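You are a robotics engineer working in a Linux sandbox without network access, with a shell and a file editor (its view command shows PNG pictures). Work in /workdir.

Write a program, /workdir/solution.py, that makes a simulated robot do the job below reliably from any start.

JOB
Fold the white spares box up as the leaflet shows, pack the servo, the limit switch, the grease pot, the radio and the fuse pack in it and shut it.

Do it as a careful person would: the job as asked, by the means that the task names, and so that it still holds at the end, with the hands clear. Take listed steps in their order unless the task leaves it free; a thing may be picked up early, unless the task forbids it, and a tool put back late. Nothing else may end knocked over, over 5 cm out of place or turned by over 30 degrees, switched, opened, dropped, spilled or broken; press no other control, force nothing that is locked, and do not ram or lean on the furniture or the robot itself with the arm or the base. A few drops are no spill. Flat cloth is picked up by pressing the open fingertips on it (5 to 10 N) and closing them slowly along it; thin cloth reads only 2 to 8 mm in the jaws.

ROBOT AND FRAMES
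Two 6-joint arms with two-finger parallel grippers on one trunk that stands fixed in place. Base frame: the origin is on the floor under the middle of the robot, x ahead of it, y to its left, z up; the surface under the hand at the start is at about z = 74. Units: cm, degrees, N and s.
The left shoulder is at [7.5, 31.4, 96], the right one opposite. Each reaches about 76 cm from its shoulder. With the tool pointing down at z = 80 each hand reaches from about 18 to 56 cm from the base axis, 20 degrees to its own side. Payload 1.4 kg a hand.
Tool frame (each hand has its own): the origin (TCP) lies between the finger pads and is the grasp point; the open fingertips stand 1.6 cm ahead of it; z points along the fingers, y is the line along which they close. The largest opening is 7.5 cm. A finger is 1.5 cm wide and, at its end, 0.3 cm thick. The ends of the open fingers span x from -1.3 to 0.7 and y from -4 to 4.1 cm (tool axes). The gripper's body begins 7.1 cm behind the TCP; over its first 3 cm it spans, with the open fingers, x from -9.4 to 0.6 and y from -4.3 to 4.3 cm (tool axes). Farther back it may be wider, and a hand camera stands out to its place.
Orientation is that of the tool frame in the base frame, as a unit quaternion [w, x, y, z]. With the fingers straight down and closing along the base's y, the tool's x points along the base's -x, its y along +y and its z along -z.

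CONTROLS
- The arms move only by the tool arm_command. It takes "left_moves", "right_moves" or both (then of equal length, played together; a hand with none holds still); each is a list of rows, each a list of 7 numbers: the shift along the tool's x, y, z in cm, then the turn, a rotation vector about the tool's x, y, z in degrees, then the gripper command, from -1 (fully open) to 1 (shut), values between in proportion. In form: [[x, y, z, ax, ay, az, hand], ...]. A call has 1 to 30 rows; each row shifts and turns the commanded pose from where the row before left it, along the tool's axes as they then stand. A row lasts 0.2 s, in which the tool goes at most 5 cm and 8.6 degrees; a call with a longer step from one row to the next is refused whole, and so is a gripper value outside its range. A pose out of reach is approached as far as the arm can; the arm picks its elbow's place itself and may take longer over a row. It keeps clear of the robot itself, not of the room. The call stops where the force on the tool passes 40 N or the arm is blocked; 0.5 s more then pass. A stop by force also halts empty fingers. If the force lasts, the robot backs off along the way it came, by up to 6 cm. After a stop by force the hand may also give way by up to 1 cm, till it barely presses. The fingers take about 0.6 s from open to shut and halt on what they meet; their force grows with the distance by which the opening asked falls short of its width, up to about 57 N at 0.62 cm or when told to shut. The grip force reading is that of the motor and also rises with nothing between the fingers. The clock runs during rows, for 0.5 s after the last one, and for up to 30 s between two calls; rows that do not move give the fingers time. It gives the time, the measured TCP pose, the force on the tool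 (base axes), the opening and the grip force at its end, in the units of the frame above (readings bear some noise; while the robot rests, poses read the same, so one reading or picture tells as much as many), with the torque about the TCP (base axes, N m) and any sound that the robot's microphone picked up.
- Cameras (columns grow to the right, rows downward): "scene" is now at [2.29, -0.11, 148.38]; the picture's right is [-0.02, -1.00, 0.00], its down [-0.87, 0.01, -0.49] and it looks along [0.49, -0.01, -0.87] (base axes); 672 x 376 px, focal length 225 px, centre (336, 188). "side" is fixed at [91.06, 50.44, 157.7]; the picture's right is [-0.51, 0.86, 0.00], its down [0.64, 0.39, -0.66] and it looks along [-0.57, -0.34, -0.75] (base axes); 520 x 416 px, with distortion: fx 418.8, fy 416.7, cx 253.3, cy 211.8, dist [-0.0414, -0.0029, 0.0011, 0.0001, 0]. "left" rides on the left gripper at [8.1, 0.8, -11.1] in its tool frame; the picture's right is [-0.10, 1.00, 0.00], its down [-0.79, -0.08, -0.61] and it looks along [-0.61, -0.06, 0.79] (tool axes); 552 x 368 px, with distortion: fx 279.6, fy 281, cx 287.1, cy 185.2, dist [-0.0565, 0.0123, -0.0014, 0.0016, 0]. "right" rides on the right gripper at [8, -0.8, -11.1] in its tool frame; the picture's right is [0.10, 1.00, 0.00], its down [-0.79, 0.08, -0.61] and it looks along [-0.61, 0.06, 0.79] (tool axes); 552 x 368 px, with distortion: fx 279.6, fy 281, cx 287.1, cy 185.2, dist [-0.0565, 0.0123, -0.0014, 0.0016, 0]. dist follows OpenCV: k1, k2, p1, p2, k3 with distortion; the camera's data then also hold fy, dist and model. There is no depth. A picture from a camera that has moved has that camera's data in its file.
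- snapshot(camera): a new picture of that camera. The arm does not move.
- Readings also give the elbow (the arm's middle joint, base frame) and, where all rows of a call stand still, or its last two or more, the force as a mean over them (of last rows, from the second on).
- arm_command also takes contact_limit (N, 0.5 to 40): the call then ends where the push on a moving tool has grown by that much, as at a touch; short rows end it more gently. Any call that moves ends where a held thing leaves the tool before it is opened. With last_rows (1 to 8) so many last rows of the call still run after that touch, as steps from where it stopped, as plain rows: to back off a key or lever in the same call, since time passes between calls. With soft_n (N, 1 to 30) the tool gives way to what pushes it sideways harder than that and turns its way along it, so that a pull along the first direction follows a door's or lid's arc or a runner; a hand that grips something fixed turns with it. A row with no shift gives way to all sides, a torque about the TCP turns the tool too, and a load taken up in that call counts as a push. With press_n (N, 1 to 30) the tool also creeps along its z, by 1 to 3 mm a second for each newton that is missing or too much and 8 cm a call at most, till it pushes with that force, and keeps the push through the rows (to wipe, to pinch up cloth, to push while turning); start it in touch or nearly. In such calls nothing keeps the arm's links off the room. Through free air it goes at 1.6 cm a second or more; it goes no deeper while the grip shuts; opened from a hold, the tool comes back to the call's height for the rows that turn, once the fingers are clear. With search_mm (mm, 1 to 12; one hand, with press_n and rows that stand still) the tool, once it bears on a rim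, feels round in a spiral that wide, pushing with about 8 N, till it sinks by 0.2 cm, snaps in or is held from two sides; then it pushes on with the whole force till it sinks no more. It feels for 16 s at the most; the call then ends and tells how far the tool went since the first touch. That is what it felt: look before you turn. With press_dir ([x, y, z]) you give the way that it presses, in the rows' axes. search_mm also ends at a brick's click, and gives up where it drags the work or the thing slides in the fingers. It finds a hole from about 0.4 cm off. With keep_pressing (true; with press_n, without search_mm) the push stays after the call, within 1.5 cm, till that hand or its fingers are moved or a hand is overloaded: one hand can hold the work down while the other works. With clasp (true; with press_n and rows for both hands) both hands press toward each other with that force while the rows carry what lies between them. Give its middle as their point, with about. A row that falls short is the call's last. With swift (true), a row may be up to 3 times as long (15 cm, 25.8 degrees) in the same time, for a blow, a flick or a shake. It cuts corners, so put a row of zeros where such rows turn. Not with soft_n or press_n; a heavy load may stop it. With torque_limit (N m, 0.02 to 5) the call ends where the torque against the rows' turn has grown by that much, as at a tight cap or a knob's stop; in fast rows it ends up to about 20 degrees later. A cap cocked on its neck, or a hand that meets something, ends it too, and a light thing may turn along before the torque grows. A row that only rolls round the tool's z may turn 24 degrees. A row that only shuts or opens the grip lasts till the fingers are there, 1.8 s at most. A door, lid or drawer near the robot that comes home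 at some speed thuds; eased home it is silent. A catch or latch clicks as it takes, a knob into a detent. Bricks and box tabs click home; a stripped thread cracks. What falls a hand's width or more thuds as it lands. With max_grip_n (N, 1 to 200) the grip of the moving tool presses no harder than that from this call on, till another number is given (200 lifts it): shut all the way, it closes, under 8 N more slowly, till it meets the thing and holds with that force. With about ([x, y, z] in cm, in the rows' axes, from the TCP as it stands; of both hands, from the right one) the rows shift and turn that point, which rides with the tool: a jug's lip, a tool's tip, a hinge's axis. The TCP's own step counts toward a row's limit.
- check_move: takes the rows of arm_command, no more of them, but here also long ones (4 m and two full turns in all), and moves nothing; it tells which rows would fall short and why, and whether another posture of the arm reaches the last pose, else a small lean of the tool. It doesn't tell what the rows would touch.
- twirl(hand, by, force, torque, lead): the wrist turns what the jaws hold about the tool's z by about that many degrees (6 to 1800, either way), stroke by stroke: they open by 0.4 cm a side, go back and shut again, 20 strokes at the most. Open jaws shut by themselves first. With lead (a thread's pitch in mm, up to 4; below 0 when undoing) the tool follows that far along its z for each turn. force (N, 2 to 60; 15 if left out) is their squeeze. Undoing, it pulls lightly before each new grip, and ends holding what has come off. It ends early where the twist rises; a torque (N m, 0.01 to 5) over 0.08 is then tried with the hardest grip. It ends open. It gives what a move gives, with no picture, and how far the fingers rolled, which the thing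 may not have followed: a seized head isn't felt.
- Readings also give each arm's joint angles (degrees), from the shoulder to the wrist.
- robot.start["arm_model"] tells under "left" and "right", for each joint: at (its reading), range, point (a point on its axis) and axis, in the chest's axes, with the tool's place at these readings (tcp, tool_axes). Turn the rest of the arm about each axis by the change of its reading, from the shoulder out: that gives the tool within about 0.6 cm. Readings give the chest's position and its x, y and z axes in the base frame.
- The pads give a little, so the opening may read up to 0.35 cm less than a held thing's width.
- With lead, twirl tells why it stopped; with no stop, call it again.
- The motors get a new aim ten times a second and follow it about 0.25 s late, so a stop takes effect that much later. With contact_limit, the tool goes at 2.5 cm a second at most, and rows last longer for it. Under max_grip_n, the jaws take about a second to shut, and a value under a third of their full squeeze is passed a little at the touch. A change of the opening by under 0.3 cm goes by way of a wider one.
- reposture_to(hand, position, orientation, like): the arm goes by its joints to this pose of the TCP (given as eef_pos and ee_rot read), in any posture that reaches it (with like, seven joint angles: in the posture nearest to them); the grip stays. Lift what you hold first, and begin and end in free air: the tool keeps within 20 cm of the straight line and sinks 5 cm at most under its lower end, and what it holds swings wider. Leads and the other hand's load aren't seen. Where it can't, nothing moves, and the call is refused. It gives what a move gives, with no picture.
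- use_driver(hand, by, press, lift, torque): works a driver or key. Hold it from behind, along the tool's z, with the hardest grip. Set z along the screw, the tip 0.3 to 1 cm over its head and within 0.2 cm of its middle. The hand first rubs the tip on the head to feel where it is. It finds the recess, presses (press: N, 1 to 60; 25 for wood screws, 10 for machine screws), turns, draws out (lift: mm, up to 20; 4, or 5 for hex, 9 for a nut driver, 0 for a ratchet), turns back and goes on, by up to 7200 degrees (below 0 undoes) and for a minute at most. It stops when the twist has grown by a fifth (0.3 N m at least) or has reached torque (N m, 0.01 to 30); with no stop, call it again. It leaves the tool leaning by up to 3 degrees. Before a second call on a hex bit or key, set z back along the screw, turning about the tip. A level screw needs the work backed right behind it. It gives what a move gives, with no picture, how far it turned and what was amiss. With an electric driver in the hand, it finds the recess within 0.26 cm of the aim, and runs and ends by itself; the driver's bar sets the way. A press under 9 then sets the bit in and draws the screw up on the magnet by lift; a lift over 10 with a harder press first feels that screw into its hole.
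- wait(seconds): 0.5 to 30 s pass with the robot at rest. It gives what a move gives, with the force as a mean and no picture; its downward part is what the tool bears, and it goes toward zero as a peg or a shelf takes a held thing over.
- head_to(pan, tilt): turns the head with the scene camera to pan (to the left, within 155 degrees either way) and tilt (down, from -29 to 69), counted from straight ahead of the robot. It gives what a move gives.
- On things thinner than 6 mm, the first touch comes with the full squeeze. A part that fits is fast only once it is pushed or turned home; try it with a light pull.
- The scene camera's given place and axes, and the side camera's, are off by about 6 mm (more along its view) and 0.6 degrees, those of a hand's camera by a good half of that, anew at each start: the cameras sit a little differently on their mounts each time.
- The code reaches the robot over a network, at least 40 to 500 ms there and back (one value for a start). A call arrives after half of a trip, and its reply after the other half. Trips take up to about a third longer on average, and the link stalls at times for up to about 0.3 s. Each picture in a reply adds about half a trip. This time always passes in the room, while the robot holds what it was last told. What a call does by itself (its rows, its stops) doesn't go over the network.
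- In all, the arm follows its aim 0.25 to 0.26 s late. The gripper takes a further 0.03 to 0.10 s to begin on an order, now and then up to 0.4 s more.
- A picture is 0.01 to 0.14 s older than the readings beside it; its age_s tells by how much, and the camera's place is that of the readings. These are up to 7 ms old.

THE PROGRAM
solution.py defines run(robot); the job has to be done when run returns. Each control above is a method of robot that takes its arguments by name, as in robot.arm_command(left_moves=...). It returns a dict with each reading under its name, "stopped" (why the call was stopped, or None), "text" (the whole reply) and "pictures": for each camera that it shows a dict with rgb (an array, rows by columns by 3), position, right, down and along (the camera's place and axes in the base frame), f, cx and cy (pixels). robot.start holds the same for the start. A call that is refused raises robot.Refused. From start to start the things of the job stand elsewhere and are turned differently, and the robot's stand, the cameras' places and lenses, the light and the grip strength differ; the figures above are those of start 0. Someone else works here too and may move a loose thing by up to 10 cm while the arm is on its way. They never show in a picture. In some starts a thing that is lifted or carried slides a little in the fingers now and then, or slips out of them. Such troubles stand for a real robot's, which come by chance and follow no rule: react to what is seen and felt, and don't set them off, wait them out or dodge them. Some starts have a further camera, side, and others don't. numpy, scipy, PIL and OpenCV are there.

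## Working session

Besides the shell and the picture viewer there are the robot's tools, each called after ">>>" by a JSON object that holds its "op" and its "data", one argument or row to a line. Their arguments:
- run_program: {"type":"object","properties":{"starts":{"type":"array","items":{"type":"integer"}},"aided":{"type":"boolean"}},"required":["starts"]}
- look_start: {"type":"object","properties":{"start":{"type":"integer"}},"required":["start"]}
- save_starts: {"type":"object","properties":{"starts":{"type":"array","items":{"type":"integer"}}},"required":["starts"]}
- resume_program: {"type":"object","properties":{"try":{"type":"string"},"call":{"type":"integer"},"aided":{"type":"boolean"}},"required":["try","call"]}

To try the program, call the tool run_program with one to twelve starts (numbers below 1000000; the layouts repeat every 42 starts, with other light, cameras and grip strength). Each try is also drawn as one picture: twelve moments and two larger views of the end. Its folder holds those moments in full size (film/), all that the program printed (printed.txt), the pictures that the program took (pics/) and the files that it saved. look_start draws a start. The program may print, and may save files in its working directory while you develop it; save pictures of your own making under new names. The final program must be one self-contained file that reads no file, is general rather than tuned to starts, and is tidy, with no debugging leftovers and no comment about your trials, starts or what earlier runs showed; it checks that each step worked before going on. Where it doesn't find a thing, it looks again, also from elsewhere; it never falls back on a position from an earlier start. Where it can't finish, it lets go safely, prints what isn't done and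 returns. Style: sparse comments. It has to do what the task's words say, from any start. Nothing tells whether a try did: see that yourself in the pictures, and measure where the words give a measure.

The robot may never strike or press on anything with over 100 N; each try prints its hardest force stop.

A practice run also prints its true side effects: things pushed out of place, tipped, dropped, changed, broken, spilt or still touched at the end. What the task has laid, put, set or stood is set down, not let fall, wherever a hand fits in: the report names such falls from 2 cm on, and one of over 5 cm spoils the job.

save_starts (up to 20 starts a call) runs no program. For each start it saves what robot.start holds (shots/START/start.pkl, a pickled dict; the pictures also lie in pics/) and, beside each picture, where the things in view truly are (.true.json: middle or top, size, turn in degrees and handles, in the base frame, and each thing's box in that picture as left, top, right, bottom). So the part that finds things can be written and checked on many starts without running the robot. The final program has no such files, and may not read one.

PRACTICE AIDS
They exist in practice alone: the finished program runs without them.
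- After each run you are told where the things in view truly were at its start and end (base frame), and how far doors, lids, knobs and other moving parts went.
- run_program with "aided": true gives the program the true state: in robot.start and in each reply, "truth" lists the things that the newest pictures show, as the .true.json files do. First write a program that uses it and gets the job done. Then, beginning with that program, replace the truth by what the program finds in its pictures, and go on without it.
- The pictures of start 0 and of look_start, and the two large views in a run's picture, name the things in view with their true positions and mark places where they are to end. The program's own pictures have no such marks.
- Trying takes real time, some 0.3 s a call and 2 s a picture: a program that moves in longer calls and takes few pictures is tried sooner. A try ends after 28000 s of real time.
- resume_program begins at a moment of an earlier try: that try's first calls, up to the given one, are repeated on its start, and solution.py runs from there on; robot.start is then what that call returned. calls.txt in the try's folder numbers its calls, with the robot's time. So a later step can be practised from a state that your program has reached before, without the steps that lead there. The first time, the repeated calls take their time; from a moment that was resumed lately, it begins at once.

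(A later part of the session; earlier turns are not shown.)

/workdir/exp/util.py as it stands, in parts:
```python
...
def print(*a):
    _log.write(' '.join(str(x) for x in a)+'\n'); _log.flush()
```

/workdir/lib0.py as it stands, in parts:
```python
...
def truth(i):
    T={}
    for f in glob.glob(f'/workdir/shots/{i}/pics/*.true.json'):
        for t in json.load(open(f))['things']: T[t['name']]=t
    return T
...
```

```bash
cd /workdir; ./show [-3:]
```

```text
/workdir/runs/013_start13
(24, 14, 3, 0) 0.0/0/7.48/25 0.1/15/6.76/25 4.7/14/6.77/23 10.0/13/6.75/23 15.6/10/6.69/23 21.6/14/6.63/24 5.1/0/4.81/20 5.1/0/7.41/19 5.1/0/7.47/-1
   !! stopped in row 3 (right hand): the force on the tool passed its limit at 40 N (the readings are from after the stop); the commanded pose is now the measured one
(24, 14, 3, 0) 5.1/0/7.46/24 5.1/11/6.90/24 10.5/9/6.85/24 16.0/14/6.78/22 21.3/11/6.74/26 27.4/13/6.64/24 32.7/10/6.55/23 35.3/4/5.79/5 14.3/0/4.20/6 14.3/0/7.45/5 14.3/0/7.51/-1
under tip [-14.82  -4.23   0.14] aim [-12.8  -4.    0.7] F [-13.   1.  20.] ([41.6, 1.3, 74.1], 17.0, 0) Ns=14 (9) 14.3
push tip [-13.    -4.41   1.02] aim [-11.5  -4.    2. ] F [-5. -1. -3.] ([41.9, 1.2, 74.1], 18.0, 0) Ns=19 (9) 19.3
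back tip [-13.19  -4.22   1.34] aim [-12.5  -4.    2. ] F [ 3.  2. -3.] ([41.9, 1.2, 74.1], 18.0, 0) Ns=18 (9) 17.5
push tip [-11.98  -5.06   1.91] aim [-10.   -4.    2.8] F [-10.  -4.   1.] ([42.7, 1.2, 74.1], 21.0, 0) Ns=25 (9) 25.0
back tip [-12.8   -4.12   1.53] aim [-12.5  -4.    2. ] F [ 4.  1. -3.] ([42.7, 1.2, 74.1], 21.0, 0) Ns=16 (9) 16.1
push tip [-8.77 -3.86  3.03] aim [-9.  -4.   3.2] F [-5. -3.  1.] ([43.1, 1.2, 74.1], 22.0, 0) Ns=16 (9) 15.5
back tip [-12.8   -4.17   1.51] aim [-12.5  -4.    2. ] F [ 5.  2. -3.] ([43.1, 1.1, 74.1], 22.0, 0) Ns=16 (9) 15.5
push tip [-7.86 -3.94  3.09] aim [-8.  -4.   3.2] F [-5. -1.  2.] ([43.4, 1.1, 74.1], 23.0, 0) Ns=15 (9) 15.4
back tip [-12.78  -4.23   1.45] aim [-12.5  -4.    2. ] F [ 5.  2. -2.] ([43.4, 1.1, 74.1], 23.0, 0) Ns=15 (9) 15.4
push tip [-6.68 -3.9   2.81] aim [-7. -4.  3.] F [-5. -2.  2.] ([43.8, 1.2, 74.1], 25.0, 0) Ns=15 (9) 15.4
back tip [-12.66  -4.13   1.44] aim [-12.5  -4.    2. ] F [ 4.  1. -2.] ([43.8, 1.2, 74.1], 25.0, 0) Ns=15 (9) 15.4
push tip [-5.98 -3.98  2.56] aim [-6.  -4.   2.6] F [-7. -2.  2.] ([44.7, 1.5, 74.1], 29.0, 0) Ns=14 (9) 14.0
back tip [-12.83  -4.1    1.53] aim [-12.5  -4.    2. ] F [ 4.  2. -2.] ([44.7, 1.5, 74.1], 29.0, 0) Ns=14 (9) 14.0
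push tip [-5.15 -3.9   1.92] aim [-5.3 -4.   2. ] F [-7. -2.  2.] ([45.0, 1.5, 74.1], 30.0, 0) Ns=11 (9) 11.0
back tip [-12.78  -4.15   1.59] aim [-12.5  -4.    2. ] F [ 5.  2. -3.] ([45.0, 1.5, 74.1], 30.0, 0) Ns=11 (9) 11.0
11.0
11.0
11.1
```

View /workdir/v/a.png

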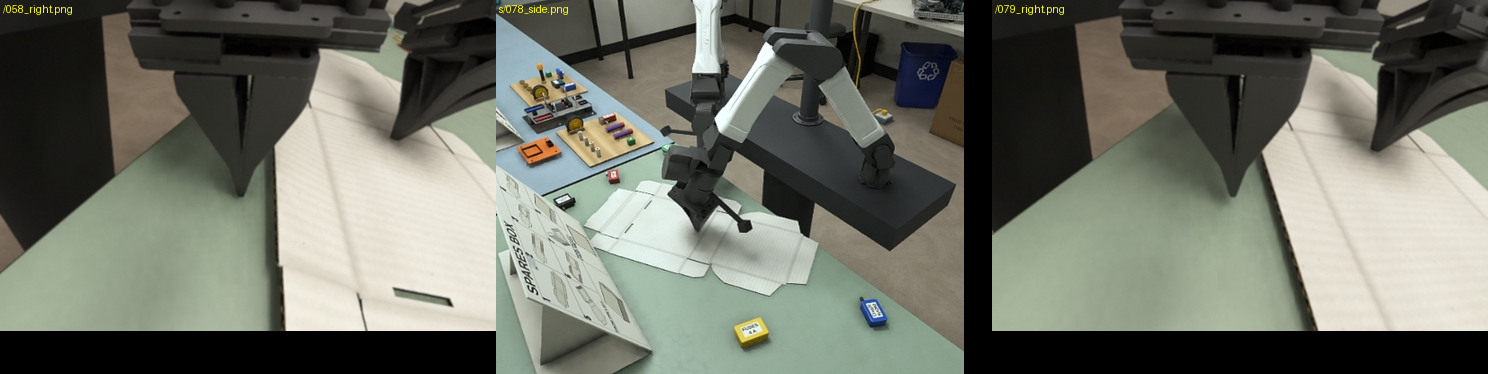

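```bash
cd /workdir; ls; ls runs | tail -5; cat src/base.py src/motion.py exp/util.py exp/flat.py; cat b show
```

```text
__pycache__
b
exp
fit0.py
lib0.py
mont.py
pics
runs
shots
show
solution.py
src
start0
v
009_start13
010_start13
011_start13
012_start13
013_start13
import numpy as np
import cv2
from scipy.spatial.transform import Rotation
from scipy.optimize import least_squares
from scipy import ndimage

HANDS = ('left', 'right')
DOWN = np.diag([-1.0, 1.0, -1.0])


def vec(*a):
    return np.array(a, float)


def unit(v):
    return np.asarray(v, float) / np.linalg.norm(v)


def rot(v):
    """Matrix of a rotation vector in degrees."""
    return cv2.Rodrigues(np.radians(np.asarray(v, float)))[0]


def unrot(R):
    return np.degrees(Rotation.from_matrix(R).as_rotvec())


def quat_matrix(q):
    return Rotation.from_quat([q[1], q[2], q[3], q[0]]).as_matrix()


def pose(R=None, p=(0, 0, 0)):
    T = np.eye(4)
    if R is not None:
        T[:3, :3] = R
    T[:3, 3] = p
    return T


def inv(T):
    return pose(T[:3, :3].T, -T[:3, :3].T @ T[:3, 3])


def apply(T, X):
    return np.asarray(X, float) @ T[:3, :3].T + T[:3, 3]


def turn_about(point, v):
    R = rot(v)
    return pose(R, np.asarray(point, float) - R @ point)


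def blend(A, B, s):
    return pose(A[:3, :3] @ rot(s * unrot(A[:3, :3].T @ B[:3, :3])), A[:3, 3] + s * (B[:3, 3] - A[:3, 3]))


class Chain:
    """Kinematics of one arm, from the model that the robot gives."""

    def __init__(self, model, chest):
        self.used = [i for i, a in enumerate(model['axis']) if np.linalg.norm(a) > 0.5]
        self.at = np.array(model['at'])[self.used]
        self.lo, self.hi = np.array(model['range'])[self.used].T
        self.points = apply(chest, np.array(model['point'])[self.used])
        self.axes = np.array([chest[:3, :3] @ unit(model['axis'][i]) for i in self.used])
        R = Rotation.from_matrix(np.array(model['tool_axes']).T).as_matrix()
        self.tool = chest @ pose(R, model['tcp'])

    def forward(self, q):
        T, points, axes = np.eye(4), [], []
        for p, a, d in zip(self.points, self.axes, q - self.at):
            points.append(apply(T, p))
            axes.append(T[:3, :3] @ a)
            T = T @ turn_about(p, a * d)
        T = T @ self.tool
        points, axes = np.array(points), np.array(axes)
        return T, np.vstack([np.cross(axes, T[:3, 3] - points).T, axes.T]), points

    def inverse(self, goal, q, steps=40):
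        """Joint angles near q for the goal, and the miss in cm."""
        q = np.array(q, float)
        w = vec(1, 1, 1, 15, 15, 15)
        for _ in range(steps):
            T, J, _ = self.forward(q)
            e = w * np.r_[goal[:3, 3] - T[:3, 3], cv2.Rodrigues(goal[:3, :3] @ T[:3, :3].T)[0].ravel()]
            if np.linalg.norm(e) < 0.01:
                break
            J = J * w[:, None]
            d = np.degrees(np.linalg.solve(J.T @ J + 0.5 * np.eye(6), J.T @ e))
            q = np.clip(q + d * min(1, 25 / (np.abs(d).max() + 1e-9)), self.lo, self.hi)
        return q, np.linalg.norm(e)


class Picture:
    def __init__(self, data):
        self.rgb = np.asarray(data['rgb'])
        self.K = np.array([[data['f'], 0, data['cx']], [0, data.get('fy', data['f']), data['cy']], [0, 0, 1.0]])
        self.dist = np.array(data.get('dist', np.zeros(5)), float)
        R = Rotation.from_matrix(np.array([data['right'], data['down'], data['along']]).T).as_matrix()
        self.T = pose(R, data['position'])

    def pixels(self, C):
        """Pixels of points in the camera's frame."""
        z = np.maximum(C[..., 2], 0.5)
        x, y = C[..., 0] / z, C[..., 1] / z
        k1, k2, p1, p2 = self.dist[:4]
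        r = np.minimum(x * x + y * y, 2.5)
        g = 1 + r * (k1 + k2 * r)
        u = x * g + 2 * p1 * x * y + p2 * (r + 2 * x * x)
        v = y * g + 2 * p2 * x * y + p1 * (r + 2 * y * y)
        return np.stack([self.K[0, 0] * u + self.K[0, 2], self.K[1, 1] * v + self.K[1, 2]], -1)

    def project(self, X, T=None):
        return self.pixels(apply(inv(self.T if T is None else T), X))

    def rays(self, uv):
        n = cv2.undistortPoints(np.array(uv, float).reshape(-1, 1, 2), self.K, self.dist).reshape(-1, 2)
        return np.c_[n, np.ones(len(n))]

    def on_plane(self, uv, z, T=None):
        T = self.T if T is None else T
        d = self.rays(uv) @ T[:3, :3].T
        return T[:3, 3] + d * ((z - T[2, 3]) / np.minimum(d[:, 2], -1e-3))[:, None]


TIP = 1.6


def grip_for(width):
    return float(np.clip(1 - 2 * width / 7.5, -1, 1))


def reading(reply, hand):
    return pose(quat_matrix(reply[hand + '_ee_rot']), reply[hand + '_eef_pos'])


class Arm:
    def __init__(self, hand, start):
        self.hand = hand
        self.chain = Chain(start['arm_model'][hand], pose(np.array(start['chest axes']).T, start['chest position']))
        self.update(start)
        self.aim = self.read.copy()
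        self.grip = grip_for(self.width)
        self.mount = inv(self.read) @ Picture(start['pictures'][hand]).T

    def update(self, reply):
        self.read = reading(reply, self.hand)
        self.q = np.array(reply[self.hand + '_joint angles'])[self.chain.used]
        self.width = reply[self.hand + '_width']
        self.force = np.array(reply[self.hand + '_wrist_force'])


def rows_between(A, B, speed):
    cm = np.linalg.norm(B[:3, 3] - A[:3, 3])
    degrees = np.linalg.norm(unrot(A[:3, :3].T @ B[:3, :3]))
    return max(1, int(np.ceil(max(cm / (0.2 * speed), degrees / min(8.0, speed)) - 1e-6)))


class Rig:
    def __init__(self, robot):
        self.robot = robot
        self.arms = {h: Arm(h, robot.start) for h in HANDS}
        self.reply = robot.start

    def play(self, tracks, **options):
        """Runs lists of (pose, grip), one entry a row. Returns why it stopped early, or None."""
        n = max(len(t) for t in tracks.values())
        tracks = {a: t + [t[-1]] * (n - len(t)) for a, t in tracks.items()}
        for first in range(0, n, 30):
            moves = {}
            for arm, track in tracks.items():
                rows = []
                for T, arm.grip in track[first:first + 30]:
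                    D = inv(arm.aim) @ T
                    rows.append([float(x) for x in (*D[:3, 3], *unrot(D[:3, :3]), arm.grip)])
                    arm.aim = T
                moves[arm.hand + '_moves'] = rows
            self.reply = reply = self.robot.arm_command(**moves, **options)
            trouble = reply['stopped']
            for arm in self.arms.values():
                arm.update(reply)
            for arm in tracks:
                short = [l for l in reply['text'].split('\n') if l.startswith(arm.hand + ' hand')]
                if trouble or short:
                    arm.aim = arm.read.copy()
                    trouble = trouble or short[0]
            if trouble:
                print('   !!', trouble)
                return trouble
        return None

    def track(self, arm, goals, speed=15.0, grip=None, rest=0):
        grip = arm.grip if grip is None else grip
        out, A = [], arm.aim
        for B in goals:
            n = rows_between(A, B, speed)
            out += [(blend(A, B, (i + 1) / n), grip) for i in range(n)]
            A = B
        return out + [(A, grip)] * rest

    def go(self, arm, *goals, speed=15.0, grip=None, rest=0, **options):
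        return self.play({arm: self.track(arm, goals, speed, grip, rest)}, **options)

import pickle, json, time
np.set_printoptions(precision=2, suppress=True, linewidth=200)
SHORT={'lid flap':'flap','back wall':'back','front wall':'front','inner wall':'inner','wall top':'top','left side':'Ns','right side':'Fs','left back ear':'Nbe','right back ear':'Fbe','left front ear':'Nfe','right front ear':'Ffe','left lid wing':'Nw','right lid wing':'Fw','lid':'lid'}
def tr(r):
    out={}
    for t in r.get('truth') or []:
        n=t['name']
        if n=='white spares box': out['box']=(t['centre'],t['yaw'],t['tilt'])
        elif n.startswith('white spares box ') and 'now' in t: out[SHORT[n[17:]]]=t['now']
    return out
def trs(r):
    t=tr(r); b=t.pop('box',None)
    return str(b)+' '+' '.join(f'{k}={v:.0f}' for k,v in sorted(t.items()) if abs(v)>0.5)+' ('+str(len(t))+')'
def true_box(r):
    for t in r['truth']:
        if t['name']=='white spares box': return pose(rot([0,0,t['yaw']]),[t['centre'][0],t['centre'][1],74.0])
def tool(tip,yaw,lean=(0,0),at=(0,0,1.6)):
    """camera side points along -(cos yaw, sin yaw); lean = direction (deg) in which the fingers point"""
    R=rot([lean[1],-lean[0],0])@rot([0,0,yaw])@DOWN
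    return pose(R,np.asarray(tip,float)-R@np.asarray(at,float))
_log=open('log.txt','w')
def print(*a):
    _log.write(' '.join(str(x) for x in a)+'\n'); _log.flush()
half=[(0,-19.3),(2.9,-19.3),(3.1,-19.6),(6.3,-19.6),(6.5,-19.3),(8.3,-19.3),(8.3,-14.75),None,(8.9,-14.7),(12.1,-14.7),(13.3,-13.2),(13.3,-8.8),(13.57,-8.8),(13.57,8.8),(13.3,8.8),(13.3,12.9),(12.1,14.35),(8.9,14.35),None,(8.3,14.6),(9.4,15.2),(10.6,16.3),(11.6,17.8),(12.4,19.4),(12.4,29.2),(8.3,31),None,(7.9,31.5),(6.8,35.4),(0,35.4)]
def segs():
    S=[]
    for a,b in zip(half,half[1:]):
        if a and b:
            S.append((a,b,0)); S.append(((-b[0],b[1]),(-a[0],a[1]),0))
    for s in(1,-1):
        S+=[((s*8.65,-8),(s*8.65,8),1),((s*8.2,16),(s*8.2,30),1)]
    for v in(9.15,14.04,31.35): S.append(((-7.5,v),(7.5,v),1))
    return S
def samples(S,step=0.6):
    P=[];N=[];K=[]
    for a,b,k in S:
        a,b=vec(*a),vec(*b);L=np.linalg.norm(b-a)
        if L<0.8: continue
        n=max(int(L/step),1); t=(b-a)/L
        for s in (np.arange(n)+.5)/n: P.append([*(a+s*(b-a)),0.28]);N.append([t[0],t[1],0]);K.append(k)
    return np.array(P),np.array(N),np.array(K)
def fit(pic,T,verbose=False):
    P,D,K=samples(segs())
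    g=pic.rgb.astype(np.float32).mean(2); dark=cv2.dilate((g<85).astype(np.uint8),np.ones((5,5)))
    g=cv2.GaussianBlur(g,(0,0),0.8)
    for rng in (40,30,20,12,8,5,4):
        uv=pic.project(P,T); t=pic.project(P+0.1*D,T)-uv; t/=np.linalg.norm(t,axis=1)[:,None]; n=np.c_[-t[:,1],t[:,0]]
        o=pic.project(P+0.1*np.c_[D[:,1],-D[:,0],0*D[:,0]],T)-uv; n*=np.sign((o*n).sum(1))[:,None]
        s=np.arange(-rng,rng+.1,0.5); Q=uv[:,None]+s[None,:,None]*n[:,None]
        smp=lambda im,Q: ndimage.map_coordinates(im,[Q[...,1],Q[...,0]],order=1,cval=np.nan)
        e=np.where(K[:,None]==0,smp(g,Q-1.5*n[:,None])-smp(g,Q+1.5*n[:,None]),4*((smp(g,Q-4*n[:,None])+smp(g,Q+4*n[:,None]))/2-smp(g,Q)))
        e[smp(dark.astype(np.float32),Q)>0]=0; e=np.nan_to_num(e)
        j=e.argmax(1); ok=(e.max(1)>20)&(j>0)&(j<len(s)-1)&(apply(inv(T),P)[:,2]>3)&((K==0)|(rng<=12))
        tg=Q[np.arange(len(P)),j]
        def res(x): return ((pic.project(P[ok],T@pose(rot(x[:3]),x[3:]))-tg[ok])*n[ok]).sum(1)
        r=least_squares(lambda x:np.r_[res(x),x*0.3],np.zeros(6),loss='cauchy',f_scale=max(rng/5,0.7))
        T=T@pose(rot(r.x[:3]),r.x[3:])
    return T,ok.sum(),np.median(np.abs(res(r.x)))

def locate(g,arm,B):
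    """box pose in this arm's reading frame"""
    r=g.robot.snapshot(camera=arm.hand); pic=Picture(r['pictures'][arm.hand]); g.reply=r
    T,n,m=fit(pic,inv(B)@pic.T)
    Bn=pic.T@inv(T); D=inv(B)@Bn
    if m>0.7: print('  locate',arm.hand,n,round(m,2),D[:3,3],unrot(D[:3,:3]))
    return Bn
#!/bin/bash
cd /workdir; out=""; for f in "$@"; do out="$out $f"; done; cat $out > solution.py; python3 -m py_compile solution.py
#!/usr/bin/env python3
import sys,glob,os
sys.path.insert(0,'/workdir')
from mont import *
d=sorted(glob.glob('/workdir/runs/*'),key=lambda x:int(os.path.basename(x).split('_')[0]))[-1]
a=sys.argv[1:]
if a and a[0].startswith('runs'): d='/workdir/'+a.pop(0)
print(d)
if os.path.exists(d+'/log.txt') and '-q' not in a: print(open(d+'/log.txt').read())
p=open(d+'/printed.txt').read()
if p.strip() and '-q' not in a: print(p[-1500:])
f=[x for x in sorted(glob.glob(d+'/pics/*.png')) if '/000_' not in x]
a=[x for x in a if x!='-q']
if a: f=eval('f'+a[0])
if f: mont([Image.open(x).rotate(0 if 'side' in x or 'scene' in x else 180) for x in f],3 if len(f)<=9 else 4,'/workdir/v/a.png',labels=[x[-14:] for x in f],scale=0.9 if len(f)<=9 else 0.7)
```

```bash
cd /workdir; cat exp/e5.py; cat lib0.py; cat mont.py; ls start0/pics; cat shots/0/pics/*scene.true.json | head -150
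```

```text
def run(robot):
    g=Rig(robot); L,R=g.arms['left'],g.arms['right']
    B=true_box(robot.start)
    def st(): return f"{tr(g.reply)['Ns']:.1f}/{g.reply['right_gripper_force']:.0f}/{g.reply['right_width']:.2f}/{g.reply['right_wrist_force'][2]:.0f}"
    def say(tag,a):
        print(tag,'tip',apply(inv(B)@a.read,[0,0,1.6]),'aim',apply(inv(B)@a.aim,[0,0,1.6]),'F',(B[:3,:3].T@a.force).round(0),trs(g.reply),tr(g.reply)['Ns'])
    def snap(c): g.reply=robot.snapshot(camera=c)
    def shift(a,d,**k): g.go(a,pose(None,B[:3,:3]@vec(*d))@a.aim,**k)
    def touch(a,F):
        for i in range(20):
            if a.force[2]>F-1: break
            shift(a,(0,0,-np.clip((F-a.force[2])/25,0.1,0.4)),speed=2)
    for N,S,lean,lv in[(24,14,3,0),(24,14,3,0),(24,14,3,0)]:
        def W(z): return B@tool([-10.4,-2,z],90,(lean,lv))
        g.go(R,W(5),grip=-1); B=locate(g,R,B)
        g.go(R,W(2.5),speed=6); B=locate(g,R,B)
        g.go(R,W(0.5),speed=3);touch(R,N);o=[st()]
        g.go(R,R.aim,grip=1,max_grip_n=S,rest=2);o.append(st())
        for j in range(8):
            A=R.aim;p=apply(R.aim,[0,-R.width/2,1.6]);dz=np.clip((25-R.force[2])/20,0,0.4)+0.1
            g.go(R,*[pose(None,(0,0,-dz*k/3))@turn_about(p,B[:3,:3]@vec(0,1.33*k,0))@A for k in range(1,4)],speed=5.1);o.append(st())
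            if g.reply['right_gripper_force']<1: break
        g.go(R,pose(None,(0,0,0.5))@R.aim,grip=-1,speed=5,rest=2);o.append(st())
        g.go(R,W(5));o.append(st())
        print((N,S,lean,lv),' '.join(o))
        if tr(g.reply)['Ns']>14: break
    BL=true_box(g.reply)
    g.go(R,B@tool([-16,-4,7],90,(10,10)),grip=1,max_grip_n=200)
    g.go(L,BL@tool([0,6,12],-90,(0,-25)),grip=1)
    g.go(L,BL@tool([0,6,2],-90,(0,-25)));touch(L,18)
    def W(u,z): return B@tool([u,-4,z],90,(15,10))
    g.go(R,W(-15,0.7),speed=6);snap('right')
    g.go(R,W(-12.8,0.7),speed=3);say('under',R)
    for u,z in[(-11.5,2),(-10,2.8),(-9,3.2),(-8,3.2),(-7,3.0),(-6,2.6),(-5.3,2)]:
        g.go(R,W(-12,1.5),W(u,z),speed=4);say('push',R)
        g.go(R,W(-12.5,2),speed=5);say('back',R)
    snap('side');snap('right')
    for k in range(3): g.reply=robot.wait(seconds=20);print(tr(g.reply)['Ns'])
import numpy as np, cv2, json, pickle
from scipy.spatial.transform import Rotation as Rot
def qmat(q): return Rot.from_quat([q[1],q[2],q[3],q[0]]).as_matrix()
def rv(v): return Rot.from_rotvec(np.radians(v)).as_matrix()
def torv(R): return np.degrees(Rot.from_matrix(R).as_rotvec())
DOWN=np.diag([-1.,1,-1])
def Rz(a): return rv([0,0,a])
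def Ry(a): return rv([0,a,0])
def Rx(a): return rv([a,0,0])
def K(p): return np.array([[p['f'],0,p['cx']],[0,p.get('fy',p['f']),p['cy']],[0,0,1.]])
def camR(p): return np.array([p['right'],p['down'],p['along']],float)
def ray(p,uv):
    n=cv2.undistortPoints(np.array(uv,float).reshape(-1,1,2),K(p),np.array(p.get('dist',np.zeros(5)),float)).reshape(-1,2)
    return np.c_[n,np.ones(len(n))]@camR(p)
def onplane(p,uv,z):
    d=ray(p,uv); o=np.array(p['position'],float)
    return o+d*((z-o[2])/d[:,2])[:,None]
def proj(p,X):
    c=(np.array(X,float).reshape(-1,3)-p['position'])@camR(p).T
    return cv2.projectPoints(c,np.zeros(3),np.zeros(3),K(p),np.array(p.get('dist',np.zeros(5)),float))[0].reshape(-1,2)
import glob
def truth(i):
    T={}
    for f in glob.glob(f'/workdir/shots/{i}/pics/*.true.json'):
        for t in json.load(open(f))['things']: T[t['name']]=t
    return T
def start(i): return pickle.load(open(f'/workdir/shots/{i}/start.pkl','rb'))
import sys
from PIL import Image, ImageDraw
def mont(files, cols, out, crop=None, scale=1.0, labels=None):
    ims=[]
    for i,f in enumerate(files):
        im=Image.open(f).convert('RGB') if isinstance(f,str) else f
        if crop: im=im.crop(crop)
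        if scale!=1: im=im.resize((int(im.width*scale),int(im.height*scale)),Image.LANCZOS)
        d=ImageDraw.Draw(im); d.text((3,3),labels[i] if labels else (f[-22:] if isinstance(f,str) else ''),fill=(255,255,0))
        ims.append(im)
    w=max(i.width for i in ims);h=max(i.height for i in ims)
    rows=(len(ims)+cols-1)//cols
    M=Image.new('RGB',(w*cols,h*rows))
    for i,im in enumerate(ims): M.paste(im,((i%cols)*w,(i//cols)*h))
    M.save(out)
000_left.json
000_left.png
000_right.json
000_right.png
000_scene.json
000_scene.png
000_side.json
000_side.png
{"time_s": 0.0, "things": [{"name": "white spares box", "centre": [38.1, 9.9, 74.1], "size": [17.3, 18.3, 0.3], "yaw": 18.0, "tilt": 0, "foot_top_z": [74.0, 74.3], "box": [279, 177, 340, 232]}, {"name": "servo", "centre": [26.2, -19.6, 75.0], "size": [5.4, 4.1, 2.0], "yaw": 72.0, "tilt": 0, "foot_top_z": [74.0, 76.0], "box": [386, 225, 403, 240]}, {"name": "white spares box inside", "top": [38.1, 10.1, 74.3], "size": [14.6, 14.6], "yaw": 18.0}, {"name": "limit switch", "centre": [40.3, -20.5, 74.9], "size": [4.2, 3.5, 1.8], "yaw": 91.0, "tilt": 0, "foot_top_z": [74.0, 75.8], "box": [385, 190, 398, 201]}, {"name": "grease pot", "centre": [49.9, -22.8, 75.2], "size": [4.2, 4.2, 2.4], "yaw": -59.0, "tilt": 0, "foot_top_z": [74.0, 76.4], "box": [389, 167, 401, 179]}, {"name": "radio", "centre": [55.7, 29.5, 75.0], "size": [6.6, 3.4, 2.0], "yaw": -58.0, "tilt": 0, "foot_top_z": [74.0, 76.0], "box": [252, 157, 269, 170]}, {"name": "fuse pack", "centre": [47.1, 51.4, 75.1], "size": [5.4, 3.6, 2.2], "yaw": 119.0, "tilt": 0, "foot_top_z": [74.0, 76.2], "box": [191, 174, 210, 189]}, {"name": "battery cell", "centre": [33.5, -42.5, 75.7], "size": [1.8, 6.4, 1.8], "yaw": -90.0, "tilt": 0, "foot_top_z": [74.8, 76.6], "box":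 [452, 202, 463, 221]}, {"name": "white spares box lid flap", "centre": [27.8, 41.7, 74.1], "handles": [[27.4, 42.9, 74.1]], "moves": "turns", "axis": [0.95, 0.31, 0.0], "pivot": [28.4, 39.7, 74.1], "now": 0.0, "shut_open": [90.0, 0.0], "box": [207, 210, 222, 251]}, {"name": "battery cell", "centre": [33.5, -48.0, 75.7], "size": [1.8, 6.4, 1.8], "yaw": -90.0, "tilt": 0, "foot_top_z": [74.8, 76.6], "box": [468, 202, 479, 220]}, {"name": "line sensor", "centre": [34.0, -36.5, 75.8], "size": [1.5, 2.1, 2.0], "yaw": -90.0, "tilt": 0, "foot_top_z": [74.8, 76.8], "box": [436, 206, 444, 214]}, {"name": "gear motor", "centre": [33.0, -54.5, 75.9], "size": [2.1, 5.5, 2.2], "yaw": -90.0, "tilt": 0, "foot_top_z": [74.8, 77.0], "box": [485, 203, 500, 221]}, {"name": "parts board", "centre": [38.5, -46.5, 75.0], "size": [26.0, 22.0, 2.1], "yaw": -90.0, "tilt": 0, "foot_top_z": [74.0, 76.1], "box": [421, 174, 510, 229]}, {"name": "long spacer", "centre": [45.0, -44.8, 76.3], "size": [1.2, 1.2, 3.0], "yaw": -90.0, "tilt": 0, "foot_top_z": [74.8, 77.8]}, {"name": "long spacer", "centre": [45.0, -40.6, 76.3], "size": [1.2, 1.2, 3.0], "yaw": -90.0, "tilt": 0, "foot_top_z": [74.8, 77.8]}, {"name": "long spacer", "centre": [45.0, -49.0, 76.3], "size": [1.2, 1.2, 3.0], "yaw": -90.0, "tilt": 0, "foot_top_z": [74.8, 77.8]}]}
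```

View /workdir/start0/pics/000_side.png

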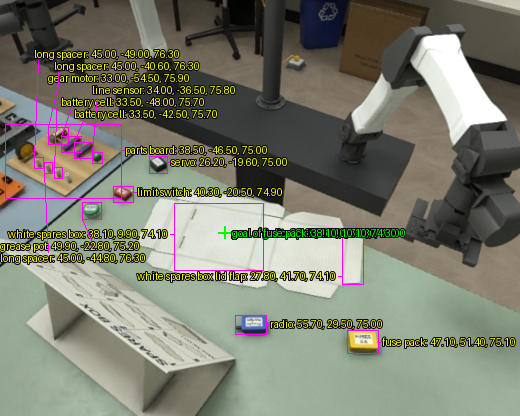

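```bash
cd /workdir; ls v pics exp runs/013_start13 runs/013_start13/pics; python3 -c "
from lib0 import *
T=truth(13)
for k,t in T.items():
    if 'white' in k or 'leaf' in k: print(t)
"
```

```text
exp:
e1.py
e2.py
e3.py
e4.py
e5.py
flat.py
util.py

pics:

runs/013_start13:
calls.txt
film
film.png
log.txt
pics
printed.txt
solution.py

runs/013_start13/pics:
000_left.json
000_left.png
000_right.json
000_right.png
000_scene.json
000_scene.png
000_side.json
000_side.png
002_right.json
002_right.png
004_right.json
004_right.png
024_right.json
024_right.png
026_right.json
026_right.png
058_right.json
058_right.png
078_side.json
078_side.png
079_right.json
079_right.png

v:
a.png
b.png
mos.npy
{'name': 'white spares box', 'centre': [41.7, 1.5, 74.1], 'size': [17.3, 18.3, 0.3], 'yaw': 18.0, 'tilt': 0, 'foot_top_z': [74.0, 74.3], 'box': [-4, 108, 119, 217]}
{'name': 'white spares box inside', 'top': [41.7, 1.7, 74.3], 'size': [14.6, 14.6], 'yaw': 18.0}
{'name': 'white spares box left front ear', 'centre': [34.8, -13.0, 74.1], 'handles': [[36.4, -14.9, 74.1]], 'moves': 'turns', 'axis': [-0.95, -0.3, 0.0], 'pivot': [33.8, -10.3, 74.1], 'now': -0.0, 'shut_open': [90.0, 0.0]}
{'name': 'white spares box wall top', 'centre': [46.1, -12.2, 74.1], 'moves': 'turns', 'axis': [-0.95, -0.3, 0.0], 'pivot': [46.0, -11.8, 74.1], 'now': -0.0, 'shut_open': [90.0, 0.0], 'box': [-4, 186, 36, 221]}
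{'name': 'white spares box inner wall', 'centre': [47.0, -14.8, 74.1], 'handles': [[47.5, -16.3, 74.1]], 'moves': 'turns', 'axis': [-0.95, -0.3, 0.0], 'pivot': [46.2, -12.5, 74.1], 'now': 0.0, 'shut_open': [90.0, 0.0], 'box': [-4, 189, 34, 225]}
{'name': 'white spares box front wall', 'centre': [45.3, -9.5, 74.1], 'moves': 'turns', 'axis': [-0.95, -0.3, 0.0], 'pivot': [44.5, -7.2, 74.1], 'now': -0.0, 'shut_open': [90.0, 0.0], 'box': [-4, 166, 53, 222]}
{'name': 'white spares box left side', 'centre': [31.2, -1.8, 74.1], 'moves': 'turns', 'axis': [-0.3, 0.95, 0.0], 'pivot': [33.5, -1.1, 74.1], 'now': 0.0, 'shut_open': [90.0, 0.0], 'box': [-4, 80, 43, 135]}
{'name': 'white spares box lid flap', 'centre': [31.6, 33.3, 74.1], 'handles': [[31.2, 34.6, 74.1]], 'moves': 'turns', 'axis': [0.95, 0.3, 0.0], 'pivot': [32.2, 31.4, 74.1], 'now': 0.0, 'shut_open': [90.0, 0.0], 'box': [159, 53, 238, 152]}
{'name': 'white spares box right front ear', 'centre': [55.9, -6.3, 74.1], 'handles': [[56.2, -8.5, 74.1]], 'moves': 'turns', 'axis': [-0.95, -0.3, 0.0], 'pivot': [55.1, -3.4, 74.1], 'now': -0.0, 'shut_open': [90.0, 0.0], 'box': [37, 216, 71, 234]}
```

```bash
cd /workdir; ./show | cut -c1-330; cat runs/012_start13/log.txt | cut -c1-330
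```

```text
/workdir/runs/013_start13
(24, 14, 3, 0) 0.0/0/7.48/25 0.1/15/6.76/25 4.7/14/6.77/23 10.0/13/6.75/23 15.6/10/6.69/23 21.6/14/6.63/24 5.1/0/4.81/20 5.1/0/7.41/19 5.1/0/7.47/-1
   !! stopped in row 3 (right hand): the force on the tool passed its limit at 40 N (the readings are from after the stop); the commanded pose is now the measured one
(24, 14, 3, 0) 5.1/0/7.46/24 5.1/11/6.90/24 10.5/9/6.85/24 16.0/14/6.78/22 21.3/11/6.74/26 27.4/13/6.64/24 32.7/10/6.55/23 35.3/4/5.79/5 14.3/0/4.20/6 14.3/0/7.45/5 14.3/0/7.51/-1
under tip [-14.82  -4.23   0.14] aim [-12.8  -4.    0.7] F [-13.   1.  20.] ([41.6, 1.3, 74.1], 17.0, 0) Ns=14 (9) 14.3
push tip [-13.    -4.41   1.02] aim [-11.5  -4.    2. ] F [-5. -1. -3.] ([41.9, 1.2, 74.1], 18.0, 0) Ns=19 (9) 19.3
back tip [-13.19  -4.22   1.34] aim [-12.5  -4.    2. ] F [ 3.  2. -3.] ([41.9, 1.2, 74.1], 18.0, 0) Ns=18 (9) 17.5
push tip [-11.98  -5.06   1.91] aim [-10.   -4.    2.8] F [-10.  -4.   1.] ([42.7, 1.2, 74.1], 21.0, 0) Ns=25 (9) 25.0
back tip [-12.8   -4.12   1.53] aim [-12.5  -4.    2. ] F [ 4.  1. -3.] ([42.7, 1.2, 74.1], 21.0, 0) Ns=16 (9) 16.1
push tip [-8.77 -3.86  3.03] aim [-9.  -4.   3.2] F [-5. -3.  1.] ([43.1, 1.2, 74.1], 22.0, 0) Ns=16 (9) 15.5
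back tip [-12.8   -4.17   1.51] aim [-12.5  -4.    2. ] F [ 5.  2. -3.] ([43.1, 1.1, 74.1], 22.0, 0) Ns=16 (9) 15.5
push tip [-7.86 -3.94  3.09] aim [-8.  -4.   3.2] F [-5. -1.  2.] ([43.4, 1.1, 74.1], 23.0, 0) Ns=15 (9) 15.4
back tip [-12.78  -4.23   1.45] aim [-12.5  -4.    2. ] F [ 5.  2. -2.] ([43.4, 1.1, 74.1], 23.0, 0) Ns=15 (9) 15.4
push tip [-6.68 -3.9   2.81] aim [-7. -4.  3.] F [-5. -2.  2.] ([43.8, 1.2, 74.1], 25.0, 0) Ns=15 (9) 15.4
back tip [-12.66  -4.13   1.44] aim [-12.5  -4.    2. ] F [ 4.  1. -2.] ([43.8, 1.2, 74.1], 25.0, 0) Ns=15 (9) 15.4
push tip [-5.98 -3.98  2.56] aim [-6.  -4.   2.6] F [-7. -2.  2.] ([44.7, 1.5, 74.1], 29.0, 0) Ns=14 (9) 14.0
back tip [-12.83  -4.1    1.53] aim [-12.5  -4.    2. ] F [ 4.  2. -2.] ([44.7, 1.5, 74.1], 29.0, 0) Ns=14 (9) 14.0
push tip [-5.15 -3.9   1.92] aim [-5.3 -4.   2. ] F [-7. -2.  2.] ([45.0, 1.5, 74.1], 30.0, 0) Ns=11 (9) 11.0
back tip [-12.78  -4.15   1.59] aim [-12.5  -4.    2. ] F [ 5.  2. -3.] ([45.0, 1.5, 74.1], 30.0, 0) Ns=11 (9) 11.0
11.0
11.0
11.1

(24, 10, 2, 0) 0.0/0/7.42/24 0.1/7/6.87/24 11.6/10/6.72/21 11.6/10/6.72/22 11.6/10/6.72/22 11.5/10/6.72/21 11.5/10/6.72/21 11.5/10/6.72/21 11.5/10/6.72/22 11.5/10/6.72/22
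(24, 16, 2, 0) 0.0/0/7.46/25 0.1/15/6.93/26 12.9/15/6.87/23 12.9/15/6.87/23 12.9/15/6.86/24 12.9/15/6.86/23 12.9/14/6.85/24 12.9/14/6.85/24 12.9/14/6.84/25 12.8/13/6.84/24
(24, 6, 2, 0) 0.0/0/7.45/25 0.0/6/7.26/24 1.1/0/4.73/19 1.1/0/3.18/17
(24, 12, 0, 0) 1.0/0/7.45/24 0.8/14/6.84/20 0.8/0/3.60/20 0.8/0/1.87/16
(24, 12, 4, 0) 0.8/0/7.42/24 0.6/8/5.89/23 10.4/14/5.83/20 10.5/13/5.82/20 10.5/13/5.82/20 10.5/12/5.82/20 10.5/13/5.76/20 10.5/12/5.76/20 10.5/12/5.79/20 10.5/12/5.79/21
(24, 12, 2, 10) 0.1/0/7.51/24 0.0/8/6.95/26 12.0/12/6.85/22 12.0/13/6.85/23 12.0/13/6.85/23 12.0/13/6.85/23 12.0/13/6.85/23 12.0/13/6.85/24 12.0/12/6.85/22 12.0/13/6.85/24
(24, 12, 2, -10) 0.0/0/7.41/24 0.0/10/6.91/24 10.2/12/6.79/21 10.6/12/6.79/20 10.6/12/6.79/21 10.6/12/6.79/21 10.7/11/6.78/21 10.7/11/6.78/21 10.7/11/6.78/21 10.7/11/6.78/21
   !! stopped in row 1 (right hand): the force on the tool passed its limit at 40 N (the readings are from after the stop); the commanded pose is now the measured one
(24, 12, 2, 25) 0.0/0/7.45/26 0.5/8/6.97/6 1.4/0/4.86/5 1.3/1/3.04/3
(15, 8, 2, 0) 1.3/0/7.44/16 1.2/7/7.00/17 12.7/4/6.93/15 12.7/4/6.93/14 12.7/4/6.93/15 12.7/4/6.93/14 12.7/4/6.93/15 12.7/4/6.93/14 12.7/10/6.89/16 12.7/9/6.88/15
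(28, 22, 2, 0) 0.1/0/7.43/29 0.1/19/6.74/27 12.1/19/6.64/27 12.1/19/6.64/27 12.1/18/6.64/26 12.1/18/6.64/27 12.1/18/6.63/27 12.2/20/6.61/27 12.2/20/6.60/26 12.2/19/6.60/26
```

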